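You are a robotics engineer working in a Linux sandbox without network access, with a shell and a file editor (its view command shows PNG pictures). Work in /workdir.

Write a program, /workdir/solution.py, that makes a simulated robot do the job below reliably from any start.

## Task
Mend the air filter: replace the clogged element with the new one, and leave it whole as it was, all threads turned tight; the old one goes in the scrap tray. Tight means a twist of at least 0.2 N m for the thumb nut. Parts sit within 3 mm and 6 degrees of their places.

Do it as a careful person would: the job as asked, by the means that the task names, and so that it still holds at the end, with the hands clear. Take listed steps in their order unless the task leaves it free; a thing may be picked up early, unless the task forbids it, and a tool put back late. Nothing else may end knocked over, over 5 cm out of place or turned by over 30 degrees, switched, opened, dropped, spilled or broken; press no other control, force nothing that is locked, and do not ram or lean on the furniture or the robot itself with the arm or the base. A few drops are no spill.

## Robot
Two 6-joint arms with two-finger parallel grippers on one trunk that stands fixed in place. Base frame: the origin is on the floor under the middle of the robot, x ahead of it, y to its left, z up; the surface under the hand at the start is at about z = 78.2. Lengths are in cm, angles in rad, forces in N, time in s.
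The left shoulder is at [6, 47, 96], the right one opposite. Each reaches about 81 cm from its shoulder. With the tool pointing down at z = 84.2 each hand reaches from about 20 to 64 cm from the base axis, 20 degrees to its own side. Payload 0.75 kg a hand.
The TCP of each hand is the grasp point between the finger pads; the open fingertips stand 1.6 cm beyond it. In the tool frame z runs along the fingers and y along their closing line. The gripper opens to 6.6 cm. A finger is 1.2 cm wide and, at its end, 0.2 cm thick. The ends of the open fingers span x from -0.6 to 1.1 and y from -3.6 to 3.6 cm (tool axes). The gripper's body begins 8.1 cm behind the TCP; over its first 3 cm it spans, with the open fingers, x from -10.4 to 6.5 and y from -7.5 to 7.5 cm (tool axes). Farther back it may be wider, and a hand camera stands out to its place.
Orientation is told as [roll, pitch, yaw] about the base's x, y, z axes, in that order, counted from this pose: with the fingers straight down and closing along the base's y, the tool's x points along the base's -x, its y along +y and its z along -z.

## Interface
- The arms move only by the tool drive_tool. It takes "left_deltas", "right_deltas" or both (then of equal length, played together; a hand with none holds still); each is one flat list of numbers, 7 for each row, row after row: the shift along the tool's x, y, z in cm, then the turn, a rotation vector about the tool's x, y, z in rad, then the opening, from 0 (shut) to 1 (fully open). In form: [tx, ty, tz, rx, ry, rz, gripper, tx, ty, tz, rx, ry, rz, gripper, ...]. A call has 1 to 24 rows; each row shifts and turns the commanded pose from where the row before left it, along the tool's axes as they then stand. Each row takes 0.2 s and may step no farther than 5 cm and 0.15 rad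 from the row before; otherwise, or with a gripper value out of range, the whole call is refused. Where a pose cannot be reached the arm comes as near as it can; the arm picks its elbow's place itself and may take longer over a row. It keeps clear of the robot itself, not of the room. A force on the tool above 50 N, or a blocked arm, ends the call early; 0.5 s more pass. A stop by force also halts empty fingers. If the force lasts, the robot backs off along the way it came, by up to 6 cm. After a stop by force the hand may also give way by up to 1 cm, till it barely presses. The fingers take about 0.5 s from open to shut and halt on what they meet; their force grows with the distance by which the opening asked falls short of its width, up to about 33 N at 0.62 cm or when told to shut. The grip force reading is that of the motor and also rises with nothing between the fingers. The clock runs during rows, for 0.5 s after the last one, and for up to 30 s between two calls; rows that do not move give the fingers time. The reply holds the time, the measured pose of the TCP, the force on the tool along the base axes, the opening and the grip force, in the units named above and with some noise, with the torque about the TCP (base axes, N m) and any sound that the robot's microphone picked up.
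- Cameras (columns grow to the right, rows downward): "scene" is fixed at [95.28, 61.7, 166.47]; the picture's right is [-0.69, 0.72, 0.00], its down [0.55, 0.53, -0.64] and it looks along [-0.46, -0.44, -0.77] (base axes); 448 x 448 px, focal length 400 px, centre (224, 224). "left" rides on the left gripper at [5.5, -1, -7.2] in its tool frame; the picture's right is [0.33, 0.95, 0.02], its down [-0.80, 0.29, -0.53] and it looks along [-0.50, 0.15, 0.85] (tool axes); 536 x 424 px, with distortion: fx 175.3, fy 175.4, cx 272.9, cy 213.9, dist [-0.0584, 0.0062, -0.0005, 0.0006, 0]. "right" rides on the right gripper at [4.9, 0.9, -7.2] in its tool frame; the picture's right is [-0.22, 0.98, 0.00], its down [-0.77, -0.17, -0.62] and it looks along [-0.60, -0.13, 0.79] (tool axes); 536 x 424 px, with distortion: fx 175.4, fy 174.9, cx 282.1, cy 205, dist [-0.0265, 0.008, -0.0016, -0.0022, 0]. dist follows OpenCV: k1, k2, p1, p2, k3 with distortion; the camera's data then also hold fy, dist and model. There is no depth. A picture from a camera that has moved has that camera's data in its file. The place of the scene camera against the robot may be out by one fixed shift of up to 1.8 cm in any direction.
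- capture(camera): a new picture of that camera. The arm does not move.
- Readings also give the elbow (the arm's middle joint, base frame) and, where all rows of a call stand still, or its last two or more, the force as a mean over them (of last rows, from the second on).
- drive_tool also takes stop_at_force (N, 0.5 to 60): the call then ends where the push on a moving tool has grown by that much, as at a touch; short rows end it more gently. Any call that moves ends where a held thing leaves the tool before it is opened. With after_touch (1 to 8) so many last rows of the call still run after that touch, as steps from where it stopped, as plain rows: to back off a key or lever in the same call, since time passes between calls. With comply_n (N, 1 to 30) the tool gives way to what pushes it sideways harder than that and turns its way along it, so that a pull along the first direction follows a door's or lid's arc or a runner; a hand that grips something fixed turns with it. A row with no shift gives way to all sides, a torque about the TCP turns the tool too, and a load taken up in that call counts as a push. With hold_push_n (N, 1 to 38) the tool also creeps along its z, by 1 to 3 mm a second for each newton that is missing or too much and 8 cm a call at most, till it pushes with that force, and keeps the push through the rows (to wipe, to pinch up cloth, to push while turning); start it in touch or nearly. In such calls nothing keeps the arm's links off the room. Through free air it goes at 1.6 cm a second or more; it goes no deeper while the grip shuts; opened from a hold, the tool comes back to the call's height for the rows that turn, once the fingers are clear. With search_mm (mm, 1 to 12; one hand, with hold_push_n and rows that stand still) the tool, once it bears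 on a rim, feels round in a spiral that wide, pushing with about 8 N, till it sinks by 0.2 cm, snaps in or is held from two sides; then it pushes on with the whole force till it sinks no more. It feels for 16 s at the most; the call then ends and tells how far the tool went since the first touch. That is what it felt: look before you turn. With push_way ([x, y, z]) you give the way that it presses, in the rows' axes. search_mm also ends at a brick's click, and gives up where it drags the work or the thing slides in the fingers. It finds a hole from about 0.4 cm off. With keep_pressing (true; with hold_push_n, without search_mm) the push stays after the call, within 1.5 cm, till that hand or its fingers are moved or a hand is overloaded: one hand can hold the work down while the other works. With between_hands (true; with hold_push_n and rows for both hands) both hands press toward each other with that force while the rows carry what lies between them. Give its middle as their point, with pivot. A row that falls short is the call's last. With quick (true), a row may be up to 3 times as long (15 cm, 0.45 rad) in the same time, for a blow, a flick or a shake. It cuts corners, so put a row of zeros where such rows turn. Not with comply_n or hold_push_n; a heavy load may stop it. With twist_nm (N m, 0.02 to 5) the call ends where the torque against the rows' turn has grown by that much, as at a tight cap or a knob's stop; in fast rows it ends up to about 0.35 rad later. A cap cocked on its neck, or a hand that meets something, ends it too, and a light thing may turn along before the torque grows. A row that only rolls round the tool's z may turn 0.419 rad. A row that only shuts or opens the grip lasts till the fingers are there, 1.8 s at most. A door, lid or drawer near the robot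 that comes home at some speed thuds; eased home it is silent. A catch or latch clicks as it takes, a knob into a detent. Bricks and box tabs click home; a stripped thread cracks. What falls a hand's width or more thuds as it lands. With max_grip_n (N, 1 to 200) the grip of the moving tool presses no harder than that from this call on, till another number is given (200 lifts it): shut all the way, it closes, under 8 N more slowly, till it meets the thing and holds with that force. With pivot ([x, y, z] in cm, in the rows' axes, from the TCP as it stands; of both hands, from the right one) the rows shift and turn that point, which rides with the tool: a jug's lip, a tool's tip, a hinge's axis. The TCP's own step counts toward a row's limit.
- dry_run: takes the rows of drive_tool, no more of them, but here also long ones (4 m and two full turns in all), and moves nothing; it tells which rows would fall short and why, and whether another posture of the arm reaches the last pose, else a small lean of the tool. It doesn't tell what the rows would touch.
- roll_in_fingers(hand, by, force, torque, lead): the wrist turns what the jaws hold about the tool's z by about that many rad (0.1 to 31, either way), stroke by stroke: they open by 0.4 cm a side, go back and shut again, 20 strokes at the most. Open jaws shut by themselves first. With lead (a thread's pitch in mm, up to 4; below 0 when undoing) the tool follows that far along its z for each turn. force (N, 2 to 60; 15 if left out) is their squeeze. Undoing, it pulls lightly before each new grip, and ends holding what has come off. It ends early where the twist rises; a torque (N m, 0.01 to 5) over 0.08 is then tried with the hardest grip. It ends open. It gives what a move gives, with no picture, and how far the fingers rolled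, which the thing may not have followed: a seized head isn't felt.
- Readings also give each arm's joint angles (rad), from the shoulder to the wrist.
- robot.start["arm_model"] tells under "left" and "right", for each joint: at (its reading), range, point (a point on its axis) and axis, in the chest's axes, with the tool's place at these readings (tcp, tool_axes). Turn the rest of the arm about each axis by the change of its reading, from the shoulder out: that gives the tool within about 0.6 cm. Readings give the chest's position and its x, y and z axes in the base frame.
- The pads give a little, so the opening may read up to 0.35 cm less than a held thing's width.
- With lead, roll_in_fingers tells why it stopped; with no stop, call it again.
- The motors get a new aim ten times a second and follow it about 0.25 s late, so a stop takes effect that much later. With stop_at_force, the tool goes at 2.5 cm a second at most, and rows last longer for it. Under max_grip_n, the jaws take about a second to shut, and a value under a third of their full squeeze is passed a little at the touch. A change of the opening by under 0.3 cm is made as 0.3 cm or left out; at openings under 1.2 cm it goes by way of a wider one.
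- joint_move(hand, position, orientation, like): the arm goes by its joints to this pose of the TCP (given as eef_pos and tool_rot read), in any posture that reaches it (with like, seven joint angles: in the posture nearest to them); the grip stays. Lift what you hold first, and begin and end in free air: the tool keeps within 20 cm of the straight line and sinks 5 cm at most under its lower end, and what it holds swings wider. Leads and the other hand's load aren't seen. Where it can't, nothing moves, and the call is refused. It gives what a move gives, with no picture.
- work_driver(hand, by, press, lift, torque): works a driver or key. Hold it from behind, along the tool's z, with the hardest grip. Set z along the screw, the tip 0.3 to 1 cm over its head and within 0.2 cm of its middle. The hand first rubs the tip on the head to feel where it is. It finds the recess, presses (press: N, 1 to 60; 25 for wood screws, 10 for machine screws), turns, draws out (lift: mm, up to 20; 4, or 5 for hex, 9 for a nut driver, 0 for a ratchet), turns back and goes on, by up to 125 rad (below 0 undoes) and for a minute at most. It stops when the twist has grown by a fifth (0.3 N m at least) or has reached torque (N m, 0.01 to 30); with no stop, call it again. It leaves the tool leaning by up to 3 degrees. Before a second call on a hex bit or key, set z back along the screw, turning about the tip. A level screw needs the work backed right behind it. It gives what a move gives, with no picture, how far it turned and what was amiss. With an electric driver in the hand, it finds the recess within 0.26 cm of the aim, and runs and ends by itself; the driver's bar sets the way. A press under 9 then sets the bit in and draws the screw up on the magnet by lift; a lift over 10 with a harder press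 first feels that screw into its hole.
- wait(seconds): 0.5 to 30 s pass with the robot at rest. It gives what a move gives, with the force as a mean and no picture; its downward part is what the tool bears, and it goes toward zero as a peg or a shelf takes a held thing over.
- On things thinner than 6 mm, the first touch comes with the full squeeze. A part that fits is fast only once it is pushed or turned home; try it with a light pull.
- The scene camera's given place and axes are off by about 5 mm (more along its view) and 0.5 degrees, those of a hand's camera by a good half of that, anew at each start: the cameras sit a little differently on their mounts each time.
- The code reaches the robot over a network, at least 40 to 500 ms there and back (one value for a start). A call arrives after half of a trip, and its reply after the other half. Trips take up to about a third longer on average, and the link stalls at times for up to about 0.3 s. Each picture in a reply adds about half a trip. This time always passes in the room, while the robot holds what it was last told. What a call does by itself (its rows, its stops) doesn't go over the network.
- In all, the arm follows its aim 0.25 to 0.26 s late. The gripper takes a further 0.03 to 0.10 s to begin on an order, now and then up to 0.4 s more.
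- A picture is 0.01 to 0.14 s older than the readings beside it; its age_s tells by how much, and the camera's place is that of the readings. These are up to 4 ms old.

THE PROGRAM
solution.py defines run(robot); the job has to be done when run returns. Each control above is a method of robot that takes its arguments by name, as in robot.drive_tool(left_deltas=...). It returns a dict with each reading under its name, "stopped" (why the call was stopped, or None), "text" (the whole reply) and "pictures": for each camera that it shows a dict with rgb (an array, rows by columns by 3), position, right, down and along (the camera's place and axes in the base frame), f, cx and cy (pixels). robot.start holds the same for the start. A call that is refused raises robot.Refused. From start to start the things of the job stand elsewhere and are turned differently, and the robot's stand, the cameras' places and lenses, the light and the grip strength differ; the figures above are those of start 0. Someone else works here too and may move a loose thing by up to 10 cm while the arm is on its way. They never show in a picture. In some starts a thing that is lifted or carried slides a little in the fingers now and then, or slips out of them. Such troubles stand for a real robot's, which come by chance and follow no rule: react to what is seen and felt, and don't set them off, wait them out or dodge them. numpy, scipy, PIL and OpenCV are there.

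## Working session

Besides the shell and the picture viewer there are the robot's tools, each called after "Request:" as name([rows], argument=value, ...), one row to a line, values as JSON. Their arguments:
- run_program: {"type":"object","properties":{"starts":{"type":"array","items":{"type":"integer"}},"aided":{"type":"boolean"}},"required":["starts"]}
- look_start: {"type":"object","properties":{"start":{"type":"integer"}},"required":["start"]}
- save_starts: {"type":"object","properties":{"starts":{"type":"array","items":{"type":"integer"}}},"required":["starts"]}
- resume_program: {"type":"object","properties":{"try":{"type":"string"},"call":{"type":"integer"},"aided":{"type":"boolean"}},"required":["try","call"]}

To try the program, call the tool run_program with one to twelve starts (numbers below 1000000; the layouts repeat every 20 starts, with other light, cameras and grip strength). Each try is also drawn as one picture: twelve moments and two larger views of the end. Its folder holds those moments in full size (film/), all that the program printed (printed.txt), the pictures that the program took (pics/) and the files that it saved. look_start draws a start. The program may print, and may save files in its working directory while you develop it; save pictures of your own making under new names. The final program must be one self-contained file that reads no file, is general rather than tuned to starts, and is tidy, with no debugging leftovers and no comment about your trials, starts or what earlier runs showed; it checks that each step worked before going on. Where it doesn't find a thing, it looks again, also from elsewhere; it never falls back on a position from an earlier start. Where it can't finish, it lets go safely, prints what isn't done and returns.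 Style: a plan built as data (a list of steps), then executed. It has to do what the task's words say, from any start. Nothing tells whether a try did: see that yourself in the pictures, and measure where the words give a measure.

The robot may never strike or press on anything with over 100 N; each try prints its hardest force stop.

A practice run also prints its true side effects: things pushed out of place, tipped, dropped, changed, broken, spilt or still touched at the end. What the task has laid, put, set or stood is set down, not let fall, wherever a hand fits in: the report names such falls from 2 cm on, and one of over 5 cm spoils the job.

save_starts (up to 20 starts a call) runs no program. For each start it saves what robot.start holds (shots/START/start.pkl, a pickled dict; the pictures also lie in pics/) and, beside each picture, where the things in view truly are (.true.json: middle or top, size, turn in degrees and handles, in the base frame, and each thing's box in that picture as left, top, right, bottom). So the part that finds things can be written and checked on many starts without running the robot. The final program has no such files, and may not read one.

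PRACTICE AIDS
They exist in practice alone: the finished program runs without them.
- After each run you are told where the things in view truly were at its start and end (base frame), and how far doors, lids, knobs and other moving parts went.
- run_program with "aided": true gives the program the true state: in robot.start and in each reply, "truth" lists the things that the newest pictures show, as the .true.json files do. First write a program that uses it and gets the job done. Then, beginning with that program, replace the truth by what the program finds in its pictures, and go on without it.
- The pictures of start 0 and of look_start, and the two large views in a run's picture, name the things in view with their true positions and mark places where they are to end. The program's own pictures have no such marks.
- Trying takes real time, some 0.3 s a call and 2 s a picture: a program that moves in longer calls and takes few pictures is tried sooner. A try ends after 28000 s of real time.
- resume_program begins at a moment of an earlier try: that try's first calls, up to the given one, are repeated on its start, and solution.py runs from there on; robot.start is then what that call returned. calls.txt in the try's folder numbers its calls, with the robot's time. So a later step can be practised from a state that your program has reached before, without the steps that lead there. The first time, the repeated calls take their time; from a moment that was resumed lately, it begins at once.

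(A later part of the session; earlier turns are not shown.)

```bash
cd /workdir && cat src/e_parts.py src/f_things.py
```

```text
# ---------------------------------------------------------------- round parts

class Part:
    """A round part: drums (radius, bottom, top) on one axis, and the mouths of bores (radius, height).

    Sizes are those of the full-size filter, times the scale found in the pictures.  The
    pose has its origin in the middle of the underside and its z along the axis.  `hold`
    is the radius and height at which it is gripped, `seat` its height in the filter, and
    `gates` are the heights at which it can catch on its way down there.
    """

    def __init__(self, name, drums, bores, hold=(0, 0), seat=0.0, gates=(), glassy=False, scale=1.0):
        self.name, self.glassy, self.pose = name, glassy, None
        self.drums, self.bores, self.hold, self.seat, self.gates = (
            scale * np.array(sizes, float) for sizes in (drums, bores, hold, seat, gates))
        self.radius, _, self.height = self.drums.max(0)
        self.rest = self.seat               # the height to which it sinks by its own weight
        self.screens = []                   # the parts that may hide this one
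        self.reversible = np.allclose(self.drums[:, 0], self.drums[::-1, 0])

    @property
    def middle(self):
        return apply(self.pose, [0, 0, self.height / 2])

    @property
    def lowest(self):
        return self.rims(self.pose)[:, 2].min()

    @property
    def tilt(self):
        return angle_between(self.pose[:3, 2], UP)

    def flipped(self, at):
        return at @ pose(self.height * UP, rot_y(np.pi))

    def rims(self, at):
        """Points round the drums' ends."""
        return apply(at, np.vstack([radius * circle(24) + z * UP for radius, *ends in self.drums for z in ends]))

    def distance(self, points):
        local = apply(inverse(self.pose), points)[..., None, :]
        radius, bottom, top = self.drums.T
        return np.maximum(norm(local[..., :2]) - radius, np.maximum(bottom - local[..., 2], local[..., 2] - top)).min(-1)

    def hides(self, points, eye, at, grown=0.0):
        """Which of these points the part, in pose `at`, hides from the eye."""
        start = apply(inverse(at), points)
        way = apply(inverse(at), eye) - start
        rise = np.where(abs(way[..., 2]) < 1e-6, 1e-6, way[..., 2])
        nearest = -(start[..., :2] * way[..., :2]).sum(-1) / ((way[..., :2] ** 2).sum(-1) + 1e-9)
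        hidden = np.zeros(start.shape[:-1], bool)
        for radius, bottom, top in self.drums + [grown, -grown, grown]:
            a, b = (bottom - start[..., 2]) / rise, (top - start[..., 2]) / rise
            enter, leave = np.maximum(np.minimum(a, b), 0), np.minimum(np.maximum(a, b), 1)
            passing = start[..., :2] + np.clip(nearest, enter, leave)[..., None] * way[..., :2]
            hidden |= (enter < leave) & (norm(passing) < radius)
        return hidden

    def outline(self, at, eye, spacing):
        """Points and tangents, in the part's own axes, of the edges that the eye can see."""
        local_eye, edges = apply(inverse(at), eye), []
        for radius, z in [(radius, z) for radius, *ends in self.drums for z in ends] + list(self.bores):
            count = int(2 * np.pi * max(radius, 1.5 if self.glassy else 0.6) / spacing)
            edges.append([radius * circle(count) + z * UP, np.cross(UP, circle(count))])
        for (radius, bottom, top), side in itertools.product(self.drums, (1, -1)):
            if norm(local_eye[:2]) > 1.1 * radius:
                a = np.arctan2(local_eye[1], local_eye[0]) + side * np.arccos(radius / norm(local_eye[:2]))
                z = np.arange(bottom + spacing / 2, top - spacing / 4, spacing)[:, None]
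                edges.append(np.broadcast_arrays(radius * rot_z(a)[:, 0] + z * UP, UP))
        edges = np.concatenate(edges, 1)
        return edges[:, ~self.hides(edges[0], local_eye, np.eye(4), -0.02)]

    def edges(self, view, at, spacing=0.2):
        """The outline's points in the part's axes, their pixels and their normals there."""
        local, tangents = self.outline(at, view.eye, spacing)
        pixels, ahead = view.project(apply(at, [local, local + 0.02 * tangents]))
        seen = view.sees(pixels)
        for other in self.screens:
            if other.pose is not None:
                seen &= ~other.hides(apply(at, local), view.eye, other.pose, -0.03)
        return local[seen], pixels[seen], (unit(ahead - pixels)[:, ::-1] * [1, -1])[seen]


def outline_scores(part, at, views, shifts, spacing=0.35):
    """How well the part's outline, moved by each of the shifts, lies on edges: 0 to 1."""
    total, count = np.zeros(len(shifts)), 10
    for view in views:
        local, _, normals = part.edges(view, at, spacing)
        x, y = normals.T
        contrast = sample(view.contrast, view.project(apply(at, local) + shifts[:, None]))
        total += (contrast * np.c_[x * x - y * y, 2 * x * y]).sum((1, 2))
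        count += len(local)
    return total / count


def outline_score(part, at, views):
    return float(outline_scores(part, at, views, np.zeros((1, 3)), 0.2)[0])


def blueness_of_top(part, at, views):
    """How blue the part's upper face looks: the glass is thickest at its closed end."""
    face = apply(at, np.vstack([share * part.radius * circle(16) for share in (0.4, 0.6, 0.8)]) + part.height * UP)
    colours = np.vstack([sample(view.image, view.project(face))[view.sees(view.project(face))] for view in views])
    return (np.log(colours + 8) @ [-1, 0, 1]).sum() / (len(colours) + 1)


def box_of_shifts(reach, step):
    axes = [step * np.arange(-round(r / step), round(r / step) + 1) for r in reach]
    return np.stack(np.meshgrid(*axes), -1).reshape(-1, 3)


def best_shift(part, at, views, shifts):
    scores = outline_scores(part, at, views, shifts)
    return shifted(at, shifts[scores.argmax()])


def nearest_edges(view, pixels, normals, reach):
    """For each pixel, how far along its normal the likeliest edge lies, and its weight."""
    steps = np.arange(-reach - 1, reach + 1.01, 0.25)
    lines = pixels[:, None] + steps[None, :, None] * normals[:, None]
    aside = (normals[:, ::-1] * [1, -1])[:, None]
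    profile = sum(sample(view.image, lines + k * aside) for k in (-1, 0, 1)) / 3
    strength = norm(profile[:, 6:] - profile[:, :-6]) / 1.5
    steps, inner = steps[4:-4], strength[:, 1:-1]
    peaks = (inner >= strength[:, :-2]) & (inner > strength[:, 2:]) & view.sees(lines[:, 4:-4])
    merit = peaks * np.sqrt(inner) * np.exp(-0.7 * (steps / reach) ** 2)
    best, rows = merit.argmax(1), np.arange(len(pixels))
    found = (inner * peaks)[rows, best]
    return steps[best], found ** 2 / (found ** 2 + 6 ** 2)


def fit_part(part, guess, views, spread, start=None, axes=np.eye(3), reaches=(3, 2, 1.5, 1.5)):
    """The pose near the guess that puts the part's outline on the pictures' edges.

    `spread` tells how far off the guess may be: shift and turn along `axes`, then size.
    Returns the pose and the factor by which the part seems larger than thought.
    """
    spread = np.array(spread, float)
    middle = np.array([0, 0, part.height / 2])

    def posed(x):
        values = x * spread
        turned = turn(axes @ values[3:6]) @ guess[:3, :3]
        return pose(apply(guess, middle) + axes @ values[:3] - turned @ middle, turned), 1 + values[6]

    x = np.zeros(7)
    if start is not None:
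        x[:3] = (apply(start, middle) - apply(guess, middle)) @ axes / spread[:3]
        x[3:6] = turn_vector(turn_onto(guess[:3, 2], start[:3, 2])) @ axes / spread[3:6]
    for reach in reaches:
        at, size = posed(x)
        found = []
        for view in views:
            local, _, normals = part.edges(view, at)
            if len(local) > 5:
                pixels = view.project(apply(at, local * size))
                offsets, weights = nearest_edges(view, pixels, normals, reach)
                found.append((view, local, pixels + offsets[:, None] * normals, normals, weights))
        if not found:
            break

        def misses(x):
            at, size = posed(x)
            return np.concatenate([((view.project(apply(at, local * size)) - target) * normals).sum(1)
                                   for view, local, target, normals, _ in found])

        trust = np.concatenate([item[4] for item in found])
        slopes = np.array([(misses(x + 1e-3 * unit_step) - misses(x)) / 1e-3 for unit_step in np.eye(7)]).T
        for _ in range(4):
            miss = misses(x)
            weighted = slopes.T * trust / (1 + (miss / (0.35 * reach)) ** 2)
            x = x - np.linalg.solve(weighted @ slopes + np.eye(7), weighted @ miss + x)
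    return posed(x)


# ---------------------------------------------------------------- square things

class Block:
    """A thing made of boxes (x from, x to, y from, y to, top) that stand on the bench.

    It is known by its outline and by its tone, give or take `leeway`, at the height `level`.
    """

    def __init__(self, name, boxes, level, tone, leeway, most_turn=np.pi / 2):
        self.name, self.boxes, self.level, self.most_turn = name, np.array(boxes, float), level, most_turn
        self.tone, self.leeway = np.float32(tone), np.float32(leeway)
        self.pose = None

    def beside(self, local):
        x, y = local[..., :1], local[..., 1:2]
        x0, x1, y0, y1, _ = self.boxes.T
        return np.maximum(np.maximum(x0 - x, x - x1), np.maximum(y0 - y, y - y1))

    def distance(self, points):
        local = apply(inverse(self.pose), points)
        return np.maximum(self.beside(local), local[..., 2:] - self.boxes[:, 4]).min(-1)

    def height_under(self, points):
        return ((self.beside(apply(inverse(self.pose), points)) < 0) * self.boxes[:, 4]).max(-1)

    def likeness(self, tones):
        squares = np.square((tones - self.tone) / self.leeway)
        return np.exp(-0.5 * (squares * squares).sum(-1))

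    def find(self, bench, views, allowed):
        """Take the pose in the allowed cells where the tone best fills the outline, if any does."""
        votes = cv2.pyrDown(bench.votes(views, self.likeness, self.level))
        allowed, best = allowed[::2, ::2], 0.2
        found = None
        around = box_of_shifts((15, 15, 0), 2 * CELL).reshape(121, 121, 3)
        for yaw in np.arange(-self.most_turn, self.most_turn, 0.04):
            local = around @ rot_z(yaw)
            outside = self.beside(local).min(-1)
            weights = outside * np.exp(-0.5 * outside ** 2) * (abs(local[..., 1]) < 9)
            inner, outer = np.minimum(weights, 0), np.maximum(weights, 0)
            scores = cv2.filter2D(votes, -1, inner / inner.sum() - outer / outer.sum()) * allowed
            _, score, _, cell = cv2.minMaxLoc(scores)
            if score > best:
                best, found = score, pose(bench.points(2 * np.array(cell)), rot_z(yaw))
        self.score = best  #DEV
        if found is not None:
            self.pose = found
        return found is not None


# ---------------------------------------------------------------- the things of this job

STUD_TOP = 12.75
ELEMENT = dict(drums=[(1.9, 0, 0.3), (1.8, 0.3, 4.9), (1.9, 4.9, 5.2)], bores=[(0.8, 0), (0.8, 5.2)],
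               hold=(1.85, 3.7), seat=4.0, gates=[STUD_TOP, 5.2])
PARTS = {
    'base': dict(drums=[(3.4, 1.2, 4.6), (0.3, 4.6, STUD_TOP)], bores=[(3.0, 4.6)]),
    'clogged element': ELEMENT,
    'new element': ELEMENT,
    'retainer': dict(drums=[(2.0, 0, 0.45), (1.08, 0.45, 1.7)], bores=[(0.4, 0), (0.4, 1.7)],
                     hold=(1.08, 1.45), seat=9.2, gates=[STUD_TOP]),
    'bowl': dict(drums=[(2.78, 0, 7.1), (2.52, 7.1, 7.37)], bores=[(0.48, 7.37)],
                 hold=(2.8, 5.8), seat=4.0, gates=[5.6], glassy=True),
    'thumb nut': dict(drums=[(0.75, 0, 0.6), (1.46, 0.6, 1.5)], bores=[(0.38, 0), (0.38, 1.5)],
                      hold=(1.46, 1.05), seat=11.4, gates=[STUD_TOP]),
}
BLOCKS = {
    'leaflet': dict(boxes=[(-10 + 2 * k, 10, 0, 45, 3.6 * (k + 1)) for k in range(8)], level=0.3,
                    tone=(-0.15, -0.12, 0.8), leeway=(0.14, 0.17, 0.5), most_turn=0.5),
    'plate': dict(boxes=[(-6.3, 6.3, -4.8, 4.8, 1.15), (-6, 6, -1, 1, 3.2)], level=1.15,
                  tone=(-0.36, -0.16, 0), leeway=(0.2, 0.19, 0.6)),
    'board': dict(boxes=[(-5.5, 5.5, -4.5, 4.5, 0.9)], level=0.9,
                  tone=(0.1, 0.23, 0.35), leeway=(0.13, 0.2, 0.3)),
    'scrap tray': dict(boxes=[(-7.5, 7.5, -6, 6, 0.4), (-7.5, -7, -6, 6, 3), (7, 7.5, -6, 6, 3),
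                              (-7.5, 7.5, -6, -5.5, 3), (-7.5, 7.5, 5.5, 6, 3)], level=2.2,
                       tone=(0.9, -0.1, -0.2), leeway=(0.48, 0.4, 1.0)),
}
```

```bash
cd /workdir && cat src/g_scene.py src/h_plan.py; cat dev/mk.sh dev/tail.py dev/ed.py
```

```text
FIXED = 1e-4
STANDING = (0.5, 0.5, 0.01, FIXED, FIXED, FIXED, 0.02)
UPRIGHT = (0.5, 0.5, 0.5, FIXED, FIXED, FIXED, FIXED)
LOOSE = (0.5, 0.5, 0.4, 0.2, 0.2, 0.2, FIXED)
HELD = (0.3, 0.1, 0.3, 0.005, 0.1, 0.005, FIXED)


def convincing(part, score):
    return score > (0.25 if part.glassy else 0.36)


class Scene:
    """Where the things are, and how to find them in pictures."""

    def __init__(self, bench, views):
        self.bench = bench
        self.blocks = {name: Block(name, **kind) for name, kind in BLOCKS.items()}
        self.plate, self.tray = self.blocks['plate'], self.blocks['scrap tray']
        self.spots = bench.points(bench.cells)
        flat = cv2.morphologyEx(bench.bare.astype(np.uint8), cv2.MORPH_OPEN, disc(2 / CELL))
        patches = cv2.findContours(flat, cv2.RETR_EXTERNAL, cv2.CHAIN_APPROX_SIMPLE)[0]
        sure, likely = (cv2.fillConvexPoly(np.zeros_like(flat), cv2.convexHull(border), 1)
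                        for border in (max(patches, key=cv2.contourArea), np.vstack(patches)))
        self.room = self.bare_room(sure > 0)
        self.open = np.ones(MAP_SHAPE, bool)
        leaflet = self.blocks['leaflet']
        if leaflet.find(bench, views, self.spots[..., 1] > 10):
            local = apply(inverse(leaflet.pose), self.spots)
            self.open = (local[..., 1] < 0) | (abs(local[..., 0]) > 10)
        self.top = self.open & (cv2.dilate(likely, disc(2 / CELL)) > 0)
        for block in (self.plate, self.tray):
            if not block.find(bench, views, self.open):
                raise Failure(f'the {block.name} is not to be seen')
        self.blocks['board'].find(bench, views, self.open)
        self.scale, foot = self.measure_filter(views)
        self.parts = {name: Part(name, scale=self.scale, **kind) for name, kind in PARTS.items()}
        self.base, self.nut = self.parts['base'], self.parts['thumb nut']
        for part in self.parts.values():
            part.screens = [other for other in self.parts.values() if other is not part and not other.glassy]
            if part.name != 'new element':
                part.pose = shifted(foot, part.seat * UP)

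    def measure_filter(self, views):
        """The whole filter's size and the pose of its foot."""
        drums = [drum for name in ('base', 'clogged element', 'retainer', 'thumb nut') for drum in PARTS[name]['drums']]
        foot, shifts = pose(self.plate.pose[:3, 3]), box_of_shifts((0.9, 0.9, 0), 0.15)
        models = {scale: Part('filter', drums, PARTS['base']['bores'], scale=scale)
                  for scale in np.arange(0.88, 1.1, 0.0125)}
        scale = max(models, key=lambda s: outline_scores(models[s], foot, views, shifts).max())
        foot, size = fit_part(models[scale], foot, views, (1, 1, 0.1, FIXED, FIXED, FIXED, 0.01),
                              start=best_shift(models[scale], foot, views, shifts))
        return scale * size, foot

    def bare_room(self, top):
        """Per cell, how far it is to clutter, to a hose or, less a margin, to the bench's edge."""
        def distances(inside):
            return CELL * cv2.distanceTransform(inside.astype(np.uint8), cv2.DIST_L2, 5)

        dark = cv2.morphologyEx(self.bench.tones[..., 2], cv2.MORPH_BLACKHAT, disc(0.8 / CELL))
        around = box_of_shifts((3, 3, 0), CELL).reshape(49, 49, 3)
        lines = [np.uint8((abs(around @ rot_z(a)[0]) < 0.6 * CELL) & (norm(around) < 3)) for a in np.arange(0, np.pi, 0.1)]
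        hoses = np.max([cv2.morphologyEx(dark, cv2.MORPH_OPEN, line) for line in lines], 0) > 1.5 * dark[top].mean()
        bare = cv2.morphologyEx(self.bench.bare.astype(np.uint8), cv2.MORPH_CLOSE, disc(0.6 / CELL)) > 0
        return np.minimum(distances(bare & ~hoses), distances(top) - 4)

    # what is known
    def things(self):
        return [thing for thing in (*self.blocks.values(), *self.parts.values()) if thing.pose is not None]

    def support(self, point):
        return self.bench.height + max(block.height_under(point) for block in self.blocks.values()
                                       if block.pose is not None)

    def on_axis(self, height):
        return self.base.pose[:3, 3] + height * UP

    def on_stud(self, part):
        if part.pose is None:
            return False
        off = part.pose[:3, 3] - self.on_axis(self.base.height)
        return norm(off[:2]) < 0.8 and off[2] < -0.15 and part.tilt < 0.4

    def proud(self, part):
        """How far a part stands above its seat."""
        return part.pose[2, 3] - self.on_axis(part.seat)[2]

    def shift_filter(self, by):
        for part in [part for part in self.parts.values() if self.on_stud(part)]:
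            part.pose = shifted(part.pose, by)
        self.plate.pose[:2, 3] = self.base.pose[:2, 3]

    def let_fall(self, part):
        """Take a part to have come down right below where it was."""
        if norm((part.middle - self.on_axis(0))[:2]) < 1:
            part.pose = pose(self.on_axis(part.seat))
        else:
            part.pose = pose(np.r_[part.middle[:2], self.support(part.middle)])

    # finding things near where they were
    def refit_filter(self, views, reach=1.0):
        base = self.base
        start = best_shift(base, base.pose, views, box_of_shifts((reach, reach, 0), 0.125))
        found, _ = fit_part(base, start, views, STANDING)
        score = outline_score(base, found, views)
        note('filter', found, score, len(views))  #DEV
        if convincing(base, score):
            self.shift_filter((found[:3, 3] - base.pose[:3, 3]) * [1, 1, 0])
        return convincing(base, score)

    def refit(self, part, views):
        """Update a part's pose if the views show it about where it is thought to be."""
        if self.on_stud(part) and not self.refit_filter(views):
            return False
        if part is self.base or part.glassy and self.on_stud(part) and len(views) == 1:
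            return True
        guess = part.pose
        if len(views) == 1:
            options = [(guess, (1, 1, 0), STANDING, 1.0)]
        else:
            options = [(guess, (0.75, 0.75, 0.75), LOOSE, 0.93)]
            if part.tilt < 0.45:
                options.append((pose(part.middle - part.height / 2 * UP), (0.75, 0.75, 0.75), UPRIGHT, 1.0))
        fits = []
        for at, reach, spread, favour in options:
            start = best_shift(part, at, views, box_of_shifts(reach, 0.125))
            found, _ = fit_part(part, start, views, spread, reaches=(4, 3, 2, 1.5, 1.5))
            fits.append((favour * outline_score(part, found, views), found))
        score, found = max(fits, key=first)
        note(part.name, found, score, len(views))  #DEV
        if convincing(part, score):
            part.pose = found
        return convincing(part, score)

    def refit_held(self, part, views, tool):
        """The pose of a held part that may have slid or swung between the fingers, or None."""
        pinch, fits = apply(tool, PINCH), []
        shifts = box_of_shifts((1.5, 0, 1.5), 0.1) @ tool[:3, :3].T
        starts = [part.pose] + [
            best_shift(part, pose(pinch, turn(swing * tool[:3, 1])) @ shifted(part.pose, -pinch), views, shifts)
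            for swing in np.linspace(-0.45, 0.45, 7)]
        for start in starts:
            found, _ = fit_part(part, start, views, HELD, axes=tool[:3, :3])
            doubt = 0.03 * norm((found - part.pose)[:3, 3]) + 0.15 * norm((found - part.pose)[:3, 2])
            fits.append((outline_score(part, found, views) - doubt, found))
        score, found = max(fits, key=first)
        note(part.name, found, score, 'held')  #DEV
        return found if convincing(part, 1.15 * score) else None

    # finding things anywhere
    def search_filter(self, views):
        if not self.plate.find(self.bench, views, self.open):
            return False
        self.shift_filter((self.plate.pose[:3, 3] - self.base.pose[:3, 3]) * [1, 1, 0])
        return self.refit_filter(views, 2.5)

    def candidates(self, part, views, last=None):
        """The likeliest poses of a part, the best first; `last` is where it was last."""
        known = [other for other in self.parts.values() if other is not part and other.pose is not None]
        views = [view.without([rims for other in known for rims in other.rims(other.pose).reshape(len(other.drums), -1, 3)])
                 for view in views]
        fits = []
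        for spot in self.blobs(part, views, last):
            near = sorted((view for view in views if view.sees(view.project(spot[None]))[0]),
                          key=lambda view: norm(view.eye - spot))[:6]
            score, found = self.best_rest(part, spot, near)
            score *= len(near) / (len(near) + 2)
            if part.glassy and near and blueness_of_top(part, found, near) < -0.25:
                continue
            note(part.name, found, score, 'search %d' % len(near))  #DEV
            if convincing(part, 1.6 * score) and all(other.distance(apply(found, part.height / 2 * UP)) > 0.3 for other in known):
                fits.append((-score, found))
                if convincing(part, score):
                    break
        return [found for _, found in sorted(fits, key=first)[:2]]

    def blobs(self, part, views, last):
        """Places where the views show something of the part's size that the map doesn't."""
        middle = part.height / 2 + 0.5
        votes = self.bench.votes(views, self.bench.changed, middle) ** (1 if part.glassy else 2)
        width = 0.5 * part.radius / CELL
        merit = (cv2.GaussianBlur(votes, (0, 0), width) - 0.8 * cv2.GaussianBlur(votes, (0, 0), 3 * width)) * self.top
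        if last is not None:
            merit /= 1 + (norm(self.spots - last) / 18) ** 2
        for _ in range(8):
            spot = self.bench.points(cv2.minMaxLoc(merit)[3], middle)
            merit *= norm((self.spots - spot)[..., :2]) > 3
            yield spot

    def best_rest(self, part, spot, views):
        """Score and pose of the way of lying near this spot that suits the views best."""
        shifts, rough = box_of_shifts((2.7, 2.7, 0), 0.3), []
        levels = {self.support(spot + aside) for aside in box_of_shifts((2, 2, 0), 2)}
        for tilt in np.linspace(0, np.pi, 9)[:5 if part.reversible else 9]:
            for heading in np.linspace(0, 2 * np.pi, int(16 * np.sin(tilt)) + 1, endpoint=False):
                axes = rot_z(heading) @ rot_y(tilt)
                at = pose(spot - axes[:, 2] * part.height / 2, axes)
                for level in sorted(levels)[:2]:
                    at = shifted(at, (level - part.rims(at)[:, 2].min()) * UP)
                    scores = outline_scores(part, at, views, shifts)
                    rough.append((scores.max(), shifted(at, shifts[scores.argmax()])))
        fits = [fit_part(part, at, views, LOOSE, reaches=(4, 3, 2, 1.5, 1.5))[0]
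                for _, at in sorted(rough, key=first)[-6:]]
        if part.glassy and views:
            fits = [max(at, part.flipped(at), key=lambda at: blueness_of_top(part, at, views)) for at in fits]
            fits = [fit_part(part, at, views, LOOSE)[0] for at in fits]
        return max(((outline_score(part, found, views), found) for found in fits), key=first)


# ---------------------------------------------------------------- choosing poses and paths

BODY = np.array([(x, y, z) for x in np.linspace(-10.4, 6.5, 7) for y in np.linspace(-7.5, 7.5, 6) for z in (-8.1, -13)]
                + [(x, y, -6.5) for x in (4, 6.5) for y in (-2, 2)])
FINGER_EDGES = np.array([(x + wider * share, y + thicker * share, TIP - 6 * share)
                         for share in (0, 0.2, 0.4, 0.7, 1.0) for x, wider in ((-0.6, -1.3), (0.7, 2.0))
                         for y, thicker in ((0, 0.4), (0.3, 2.0))])
ARM_RADIUS = 4.0
TRAVEL_HEIGHT = 15.0                        # of fingertips and load: above the filter


def lean_of(tool):
    return angle_between(tool[:3, 2], -UP)


class Planner:
    """Rates and picks poses of the hands; a cost is infinite where a pose can't be taken."""

    def __init__(self, scene):
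        self.scene = scene

    def clearances(self, arm, q, opening, ignore=(), load=np.zeros((0, 3))):
        """For the bench and each thing, its distances from the fingers with their load and from the arm."""
        elbow, wrist, tool = arm.chain(q + arm.joint_errors(q))
        fingers = FINGER_EDGES + [0, opening / 2, 0]
        fine = np.vstack([fingers, fingers * [1, -1, 1], load])
        links = np.linspace(wrist, elbow, 8)
        points = np.vstack([apply(tool, fine), apply(tool, BODY), links]) + arm.shift
        distances = np.array([points[:, 2] - self.scene.bench.height]
                             + [thing.distance(points) for thing in self.scene.things() if thing not in ignore])
        distances[:, -len(links):] -= ARM_RADIUS
        return distances[:, :len(fine)].min(1), distances[:, len(fine):].min(1)

    def cost(self, arm, tool, rise=0.0, opening=FULL_OPENING, ignore=()):
        """The cost of coming straight down by `rise` to this pose."""
        strain = arm.strain(tool)
        if np.isfinite(strain):
            strain = max(strain, arm.strain(shifted(tool, rise * UP)))
        q = arm.joints_for(tool)
        if not np.isfinite(strain) or abs(q[5]) > MAX_SPIN - 0.2:
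            return np.inf
        fingers, body = self.clearances(arm, q, opening, ignore)
        if fingers.min() < 0.1 or body.min() < 0.6:
            return np.inf
        return strain + np.maximum(1 - fingers[1:] / 1.5, 0).sum() + 2 * np.maximum(1 - body / 3, 0).sum()

    def rise(self, part, threaded):
        """How far a part is lifted to be free."""
        return self.scene.base.height - part.seat + 1.3 if threaded else max(part.height, 3.5) + 0.5

    @staticmethod
    def opening_for(part):
        return min(FULL_OPENING, 2 * part.hold[0] + 2.2 * part.hold[0] / part.radius)

    def grasps(self, arm, part):
        """For each pitch of the hand against the part's axis: cost, tool pose, and the part in its axes."""
        axis, rise = part.pose[:3, 2], self.rise(part, self.scene.on_stud(part))
        frame = rot_z(np.arctan2(axis[1], axis[0])) @ rot_y(part.tilt)
        frames = [frame, frame @ rot_y(np.pi)] if part.reversible else [frame]
        tips = FINGER_EDGES[:4] + [0, part.hold[0], 0]
        floor = part.rims(part.pose)[:, 2].min() + 0.25
        for axes, pitch in itertools.product(frames, np.linspace(-np.pi, np.pi, 40, endpoint=False)):
            at, options = pose(part.middle - axes[:, 2] * part.height / 2, axes), []
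            for heading in np.linspace(0, 2 * np.pi, 24, endpoint=False):
                hand = axes @ hand_axes(heading, pitch)
                tool = pose(apply(at, part.hold[1] * UP) - hand @ PINCH, hand)
                if lean_of(tool) < 1.15 and abs(hand[2, 1]) < 0.25:
                    lowest = apply(tool, np.vstack([tips, tips * [1, -1, 1]]))[:, 2].min()
                    short = max(0, floor - lowest)
                    tool = shifted(tool, short * UP)
                    cost = self.cost(arm, tool, rise, self.opening_for(part), [part])
                    options.append((cost + 3 * short + 4 * abs(hand[2, 1]) + lean_of(tool) ** 2, tool))
            cost, tool = min(options, key=first, default=(np.inf, None))
            if np.isfinite(cost):
                yield cost, tool, inverse(tool) @ at

    def placement(self, arm, part, grip, spot, threaded=False, tilts=(0.0,)):
        """Cost and pose of the tool for setting a part, held with this grip, down on a spot."""
        best, rise, opening = (np.inf, None), self.rise(part, threaded), self.opening_for(part)
        pitch = np.arctan2(-grip[0, 2], -grip[2, 2])
        for tilt in tilts:
            lean = pitch - np.sign(pitch) * tilt
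            if abs(lean) > 1.2 or 5 * tilt > best[0]:
                continue
            for heading in np.linspace(0, 2 * np.pi, 24, endpoint=False):
                tool = pose(axes=hand_axes(heading, lean))
                at = tool @ grip
                tool[:3, 3] = spot - np.r_[apply(at, part.height / 2 * UP)[:2], part.rims(at)[:, 2].min()]
                cost = self.cost(arm, shifted(tool, 0.2 * UP), rise, opening, [part]) + 5 * tilt + lean ** 2
                if tilt > 0.5 and np.isfinite(cost):
                    regrasp = pose(tool[:3, 3], hand_axes(heading, -0.8 * np.sign(pitch)))
                    cost += min(4, self.cost(arm, shifted(regrasp, UP), rise, opening, [part]))
                best = min(best, (cost + 0.02 * abs(arm.joints_for(tool)[5]), tool), key=first)
        return best

    def free_spots(self, part, arms):
        """A few bare places with room for a part, handy for these arms and apart from the rest."""
        scene = self.scene
        spots = scene.spots[::8, ::8]
        room = scene.room[::8, ::8] - part.radius
        costs = 0.03 * norm(spots - scene.on_axis(0))
        for thing in scene.things():
            if isinstance(thing, Block):
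                room = np.minimum(room, thing.distance(spots) - part.radius)
                costs += 0.2 * np.maximum(0, 0.4 * thing.boxes[:, 4].max() - thing.distance(spots))
            elif thing is not part:
                apart = norm((spots - thing.middle)[..., :2]) - thing.radius - part.radius
                room = np.minimum(room, apart - 1)
                costs += 0.15 * np.maximum(0, 4 + 0.3 * thing.height - apart)
        costs += np.where(room > 0.3, 0.5 * np.maximum(0, 2.5 - room), np.inf)
        for arm in arms:
            costs += 0.12 * np.maximum(0, norm((spots - arm.shoulder)[..., :2]) - 54)
        for _ in range(4):
            index = np.unravel_index(costs.argmin(), costs.shape)
            if np.isfinite(costs[index]):
                yield costs[index], spots[index]
            costs[norm(spots - spots[index]) < 6] = np.inf

    def viewpoint(self, arm, point, distance, spin):
        """Cost and pose of the tool for pointing at a point from about this distance."""
        options = []
        for lean, farther, aside in itertools.product((0, 0.3, 0.6, 0.9, 1.15), (0, 4, 9), (0, -0.5, 0.5)):
            axes = hand_axes(arm.heading_to(point), lean, spin + aside)
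            tool = pose(point - (distance + farther) * axes[:, 2], axes)
            cost = self.cost(arm, shifted(tool, -UP), 1.0)
            options.append((cost + lean + 0.12 * farther + 0.5 * abs(aside), tool))
        return min(options, key=first)

    @staticmethod
    def raised(arm, tool, height):
        """The pose lifted to at least this height, and drawn in or leant as far as that takes."""
        heading = rot_z(arm.heading_to(tool[:3, 3]))
        for back, lean in sorted(itertools.product(range(0, 24, 2), (0, 0.25, 0.5)), key=lambda o: o[0] + 40 * o[1]):
            above = nudged(tool, np.r_[max(0, height - tool[2, 3]) * UP - back * heading[:, 0], -lean * heading[:, 1]])
            if np.isfinite(arm.strain(above)):
                return above
        return tool

    def route(self, arm, goal, ignore=(), load=np.zeros((0, 3))):
        """Poses to swing through to the goal: as low as keeps clear of everything."""
        start, routes = arm.pose, []
        below = -min((np.vstack([load, TIP * UP]) @ tool[2, :3]).min() for tool in (start, goal))
        near = norm((goal - start)[:2, 3]) < 6
        for more in (-99, 0, 4, 8, 12)[0 if near else 1:]:
            height = self.scene.bench.height + TRAVEL_HEIGHT + below + more
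            poses = [self.raised(arm, tool, height) for tool in (start, goal) if tool[2, 3] < height - 0.5] + [goal]
            joints = [arm.joints] + [arm.joints_for(tool) for tool in poses]
            least = np.inf
            for a, b in zip(joints, joints[1:]):
                for q in np.linspace(a, b, int(norm((b - a) * [30, 30, 20, 10, 10, 6])) + 2):
                    least = min(least, np.min(self.clearances(arm, q, arm.opening, ignore, load)))
            routes.append((min(least, 2.0) - 0.1 * len(routes), poses))
            if least > 2:
                break
        return max(routes, key=first)[1]
#!/bin/sh
cd /workdir; cat src/*.py dev/tail.py "$@" > solution.py; python -m py_compile solution.py && wc -l solution.py

# ---- development only ----
import pickle as _pk, time as _tm, traceback as _tb, builtins as _bi
np.set_printoptions(precision=2,suppress=True,linewidth=200)
_L=[None];_out=open('notes.txt','w')
def _w(*a): _bi.print(*a,file=_out,flush=True)
def print(*a):
    _w('[%d t%.0f r%.0f]'%(_L[0]._n,_L[0].t,_tm.time()-_L[0].t0),*a)
    if str(a[0]).startswith((' ','Stop','The')): _bi.print(_L[0]._n,str(a[0])[:110])
_TN={'thumb nut':'thumb nut','bowl':'filter bowl','retainer':'element retainer','clogged element':'clogged element','new element':'new element','filter':'air filter base','tray':'scrap tray'}
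def note(name,at,score=0,tag=''):
    t=_L[0].truth.get(_TN.get(name));x=''
    if t: x='| true %s z0 %.1f tilt %s yaw %s'%(t['centre'][:2],t['foot_top_z'][0],t['tilt'],t['yaw'])
    _w('    %d'%_L[0]._n,name,tag,at[:3,3],'tilt %.0f'%np.degrees(angle_between(at[:3,2],UP)),'%.2f'%score,x)
class _Log:
    def __init__(s, robot):
        s._r = robot; s.start = robot.start; s.Refused = robot.Refused;s.t=0;s.t0=_tm.time()
        s._f = open('log.pkl', 'wb'); s._n = 0; s.truth = {}
        s._put('start', {}, robot.start)
    def _put(s, name, kw, r):
        for t in r.get('truth', []) or []: s.truth[t['name']] = t
        s.t=r.get('time_s',s.t)
        if name=='capture' and not _KEEP: r=dict(r,pictures={k:dict(v,rgb=cv2.imencode('.jpg',v['rgb'],[1,96])[1]) for k,v in r['pictures'].items()})
        _pk.dump((s._n, name, kw, r), s._f); s._f.flush()
    def __getattr__(s, name):
        fn = getattr(s._r, name)
        def call(**kw):
            s._n += 1
            try: r = fn(**kw)
            except s.Refused as e:
                s._put(name, kw, {'refused': str(e)}); _w('  REFUSED', s._n, name, e); raise
            s._put(name, kw, r)
            extra = [l for l in r.get('text', '').split('\n') if not l.startswith(('time_s', 'left_', 'right_', 'chest', 'taken', 'stops so far', 'left joints allow', 'right joints allow'))]
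            if extra: _w('  [%d %s]' % (s._n, name), ' | '.join(extra))
            return r
        return call
_KEEP=False;_run=run;_J=[None];_init=Job.__init__
def _i(s,r): _init(s,r);_J[0]=s
Job.__init__=_i
def run(robot):
    _L[0]=_Log(robot)
    try: _run(_L[0])
    except Exception: _w(_tb.format_exc());_bi.print(_tb.format_exc()[-600:])
    j=_J[0]
    if j and j.scene:
        b=j.scene.bench
        _pk.dump(dict(arms=[{k:getattr(a,k) for k in('offsets','shift','flex','mount','told_mount')} for a in j.arms],height=b.height,tones=b.tones.astype(np.float16),bare=b.bare,scale=j.scene.scale,poses={t.name:t.pose for t in j.scene.things()}),open('state.pkl','wb'))
def sub(f,a,b,c=1):
    import glob
    f=glob.glob('/workdir/src/'+f+'_*.py')[0] if len(f)==1 else f
    s=open(f).read(); assert a in s,(f,a); open(f,'w').write(s.replace(a,b) if c==0 else s.replace(a,b,c))
def cut(f,a,b,new):
    import glob
    f=glob.glob('/workdir/src/'+f+'_*.py')[0] if len(f)==1 else f
    s=open(f).read();i=s.index(a);j=s.index(b,i+1) if b else len(s);open(f,'w').write(s[:i]+new+s[j:])
```

```bash
cd /workdir && ls runs | tail -12; for d in runs/017_*; do echo $d; grep -h twist $d/notes.txt $d/*/notes.txt 2>/dev/null | cut -c1-150; done; cat dev/sm.py
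```

```text
014_start27
015_start27
016_start27
017_start22
017_start24
017_start26
017_start28
018_start26
019_start24
019_start26
019_start40
019_start41
runs/017_start22
    618 thumb nut twist [-2.52 -2.53  0.08] tilt 0 0.12 | true [42.2, 2.9] z0 88.6 tilt 0 yaw -158.0
    619 thumb nut twist [-2.48 -2.49  0.08] tilt 0 0.11 | true [42.2, 2.9] z0 88.6 tilt 0 yaw -160.0
    620 thumb nut twist [-2.44 -2.45  0.08] tilt 0 0.20 | true [42.2, 2.9] z0 88.6 tilt 0 yaw -162.0
    621 thumb nut twist [-2.4  -2.42  0.08] tilt 0 0.16 | true [42.2, 2.9] z0 88.6 tilt 0 yaw -164.0
    622 thumb nut twist [-2.36 -2.37  0.08] tilt 0 0.18 | true [42.2, 2.9] z0 88.6 tilt 0 yaw -166.0
    623 thumb nut twist [-2.32 -2.33  0.08] tilt 0 0.29 | true [42.2, 2.9] z0 88.6 tilt 0 yaw -169.0
    624 thumb nut twist [-2.28 -2.29  0.08] tilt 0 0.33 | true [42.2, 2.9] z0 88.6 tilt 0 yaw -170.0
    625 thumb nut twist [-2.24 -2.26  0.08] tilt 0 0.31 | true [42.2, 2.9] z0 88.6 tilt 0 yaw -172.0
runs/017_start24
    618 thumb nut twist [1.92 1.89 0.23] tilt 0 0.26 | true [41.7, 4.0] z0 89.1 tilt 0 yaw -20.0
    619 thumb nut twist [1.96 1.93 0.23] tilt 0 0.09 | true [41.7, 4.0] z0 89.1 tilt 0 yaw -23.0
    620 thumb nut twist [2.   1.97 0.23] tilt 0 0.12 | true [41.7, 4.0] z0 89.1 tilt 0 yaw -25.0
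    621 thumb nut twist [2.04 2.   0.23] tilt 0 0.07 | true [41.7, 4.0] z0 89.1 tilt 0 yaw -27.0
    622 thumb nut twist [2.08 2.04 0.23] tilt 0 0.15 | true [41.7, 4.0] z0 89.1 tilt 0 yaw -29.0
    623 thumb nut twist [2.12 2.08 0.23] tilt 0 0.17 | true [41.7, 4.0] z0 89.1 tilt 0 yaw -31.0
    624 thumb nut twist [2.16 2.12 0.23] tilt 0 0.18 | true [41.7, 4.0] z0 89.1 tilt 0 yaw -33.0
    625 thumb nut twist [2.2  2.16 0.23] tilt 0 0.25 | true [41.7, 4.0] z0 89.1 tilt 0 yaw -35.0
runs/017_start26
    596 thumb nut twist [0.47 0.44 0.08] tilt 0 0.12 | true [46.3, 6.8] z0 89.5 tilt 0 yaw 152.0
    597 thumb nut twist [0.51 0.48 0.08] tilt 0 0.17 | true [46.3, 6.8] z0 89.5 tilt 0 yaw 150.0
    598 thumb nut twist [0.55 0.52 0.08] tilt 0 0.16 | true [46.3, 6.8] z0 89.5 tilt 0 yaw 147.0
    599 thumb nut twist [0.59 0.56 0.08] tilt 0 0.15 | true [46.3, 6.8] z0 89.5 tilt 0 yaw 145.0
    600 thumb nut twist [0.63 0.59 0.08] tilt 0 0.32 | true [46.3, 6.8] z0 89.5 tilt 0 yaw 143.0
    601 thumb nut twist [0.67 0.64 0.08] tilt 0 0.26 | true [46.3, 6.8] z0 89.5 tilt 0 yaw 141.0
    602 thumb nut twist [0.71 0.67 0.08] tilt 0 0.31 | true [46.3, 6.8] z0 89.5 tilt 0 yaw 139.0
    603 thumb nut twist [0.75 0.71 0.08] tilt 0 0.33 | true [46.3, 6.8] z0 89.5 tilt 0 yaw 137.0
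runs/017_start28
    591 thumb nut twist [1.02 0.99 0.09] tilt 0 0.36 | true [44.8, 8.7] z0 89.0 tilt 0 yaw 38.0
    592 thumb nut twist [1.06 1.03 0.09] tilt 0 0.37 | true [44.8, 8.7] z0 89.0 tilt 0 yaw 38.0
    593 thumb nut twist [1.1  1.07 0.09] tilt 0 0.46 | true [44.8, 8.7] z0 89.0 tilt 0 yaw 37.0
    594 thumb nut twist [1.14 1.1  0.09] tilt 0 0.46 | true [44.8, 8.7] z0 89.0 tilt 0 yaw 36.0
    595 thumb nut twist [1.18 1.15 0.09] tilt 0 0.43 | true [44.8, 8.7] z0 89.0 tilt 0 yaw 35.0
    596 thumb nut twist [1.22 1.19 0.09] tilt 0 0.46 | true [44.9, 8.7] z0 89.0 tilt 0 yaw 35.0
    597 thumb nut twist [1.26 1.23 0.09] tilt 0 0.43 | true [44.9, 8.7] z0 89.0 tilt 0 yaw 35.0
    598 thumb nut twist [1.3  1.27 0.09] tilt 0 0.22 | true [44.9, 8.7] z0 89.0 tilt 0 yaw 35.0
import sys,re,glob
for d in sorted(glob.glob('/workdir/runs/%s*'%sys.argv[1])):
    L=open(d+'/notes.txt').read().split('\n');print('==',d.split('/')[-1])
    g=lambda k:[l for l in L if re.search(k,l)];val=lambda l:l.split('|')[0].split()[-1]
    print(' proud',' '.join(val(l) for l in g(r'\d proud')))
    tw=g('nut twist');print(' twist',' '.join(val(l)+('@'+l.split()[-1][:-2] if '|' in l else '') for l in tw),'idle',tw and tw[-1].split(']')[0].split()[-1])
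    print(' seated',' '.join(l.split()[1][:3]+l.split('seated ')[1][0]+':'+val(l) for l in g('seated')),' down',' '.join(val(l) for l in g(r'\d down')))
    for l in g(r'^\[.*\]   |heard|REFUSED|Stopped'): print('  ',l[:130])
    lo={}
    for l in g(r'^    \d+ (thumb nut|bowl|retainer|new element|clogged element|filter) (\d|held) '):
        k=re.match(r' +\d+ (\w+)\D*?(\d|held) ',l);k=k.group(1)[:3]+k.group(2)[0];lo.setdefault(k,[]).append(float(val(l)))
    print(' low',' '.join('%s %.2f'%(k,min(v)) for k,v in sorted(lo.items()) if min(v)<(.36 if k[:3]=='bow' else .5)))
```

```bash
cd /workdir && cat dev/x3.py; for s in 40 41; do echo $s; tail -60 runs/019_start$s/notes.txt | cut -c1-110 | awk 'NR%2==0' | head -32; done
```

```text
def _run(robot):
    j=Job(robot);j.survey();sc=j.scene;j.find(sc.nut);j.within_reach();a=j.arm
    def yaw(): a.photo();return '(%d)'%((robot.truth['thumb nut']['yaw']-robot.truth['air filter base']['yaw']+180)%360-180)
    def steps(d,n):
        s=yaw()
        for k in range(n):
            t=a.joints_for(a.aim)[5]+d
            if abs(t)>3: break
            a.roll_to(t);s+=' %.2f'%a.twist
            if k%4==3: s+=' '+yaw()
        _w('C',s.replace('0.','.'),robot.truth['air filter base']['yaw'])
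    j.approach(sc.nut,j.nut_tool(a,STROKE),2.5);_w('C proud',sc.proud(sc.nut))
    j.stroke(-1,HOLD_DOWN,lambda:(steps(-.04,16),a.roll_to(.8)))
    def home():
        st=a.roll_to(STROKE-.3,.6,twist_nm=.2);_w('C stop',bool(st),'%.2f'%a.twist,yaw())
        if st: a.move_by(np.zeros(3),press=HOLD_DOWN);steps(.04,28)
        return st
    for k in range(5):
        if j.stroke(1,HOLD_DOWN,home): break
    j.stroke(1,HOLD_DOWN,lambda:steps(.04,12));_w('C proud',sc.proud(sc.nut))
    a.roll_to(0);j.stroke(-1,HOLD_DOWN,lambda:steps(-.04,24))
40
    58 new element search 6 [37.57 13.76 79.05] tilt 1 0.58 | true [37.7, 13.9] z0 79.1 tilt 0 yaw -164.0
    72 filter 2 [ 47.05 -11.11  78.27] tilt 0 0.58 | true [46.9, -10.9] z0 78.2 tilt 0 yaw -80.0
    78 filter 1 [ 46.98 -11.1   78.27] tilt 0 0.64 | true [46.9, -10.9] z0 78.2 tilt 0 yaw -80.0
C proud 0.023093995432617476
    116 filter 2 [ 46.95 -11.1   78.26] tilt 0 0.66 | true [46.9, -10.9] z0 78.2 tilt 0 yaw -80.0
C stop False -0.10 (122)
    129 thumb nut 2 [ 46.9  -11.08  89.13] tilt 0 0.78 | true [46.9, -10.9] z0 89.2 tilt 0 yaw 42.0
C stop True -0.31 (-8)
    178 filter 2 [ 46.48 -10.89  78.27] tilt 0 0.64 | true [46.5, -10.7] z0 78.2 tilt 0 yaw -112.0
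C (-30) .47 .47 .43 .39 (-30) .41 .34 .31 .25 (-30) .35 .40 .46 .49 (-30) -116.0
    206 thumb nut 3 [ 46.42 -11.04  89.05] tilt 0 0.80 | true [46.4, -10.9] z0 89.2 tilt 0 yaw -147.0
C (-30) -.26 -.30 -.30 -.48 (-30) -.52 -.48 -.47 -.48 (-29) -.48 -.54 -.42 -.51 (-28) -.51 -.54 -.54 -.48 (-27
    245 thumb nut 2 [ 46.75 -11.47  89.07] tilt 0 0.74 | true [46.7, -11.3] z0 89.2 tilt 0 yaw -103.0
41
    65 new element 2 [46.75 15.75 79.28] tilt 0 0.76 | true [46.9, 15.7] z0 79.3 tilt 0 yaw -92.0
    73 thumb nut 2 [39.4  -9.21 89.16] tilt 0 0.72 | true [39.5, -9.3] z0 89.2 tilt 0 yaw -110.0
    76 thumb nut 1 [39.4  -9.27 89.16] tilt 0 0.75 | true [39.5, -9.3] z0 89.2 tilt 0 yaw -110.0
C (-64) -.09 -.10 -.11 -.09 (-56) -.07 -.08 -.08 -.07 (-47) -.13 -.07 -.12 -.10 (-38) -.09 -.11 -.10 -.11 (-29
    110 thumb nut 2 [39.41 -9.25 89.21] tilt 0 0.74 | true [39.5, -9.3] z0 89.3 tilt 0 yaw -5.0
    126 filter 2 [39.41 -9.27 78.4 ] tilt 0 0.63 | true [39.5, -9.3] z0 78.4 tilt 0 yaw -46.0
C stop False 0.10 (130)
    137 thumb nut 2 [39.45 -9.29 89.17] tilt 0 0.76 | true [39.5, -9.3] z0 89.2 tilt 0 yaw 84.0
C stop True -0.19 (-3)
    189 filter 2 [39.66 -8.87 78.4 ] tilt 0 0.64 | true [39.8, -8.9] z0 78.4 tilt 0 yaw -54.0
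C (-30) .25 .38 .43 .49 (-30) .47 .43 .48 .47 (-30) .47 .49 .46 .46 (-30) -72.0
    216 thumb nut 3 [39.5  -9.18 89.11] tilt 0 0.80 | true [39.6, -9.2] z0 89.1 tilt 0 yaw -103.0
C (-30) -.13 -.16 -.19 -.24 (-30) -.37 -.39 -.40 -.43 (-30) -.33 -.27 -.31 -.30 (-21) -.27 -.24 -.31 -.24 (-11
    256 thumb nut 2 [39.51 -9.17 89.09] tilt 0 0.77 | true [39.6, -9.2] z0 89.2 tilt 0 yaw 18.0
```

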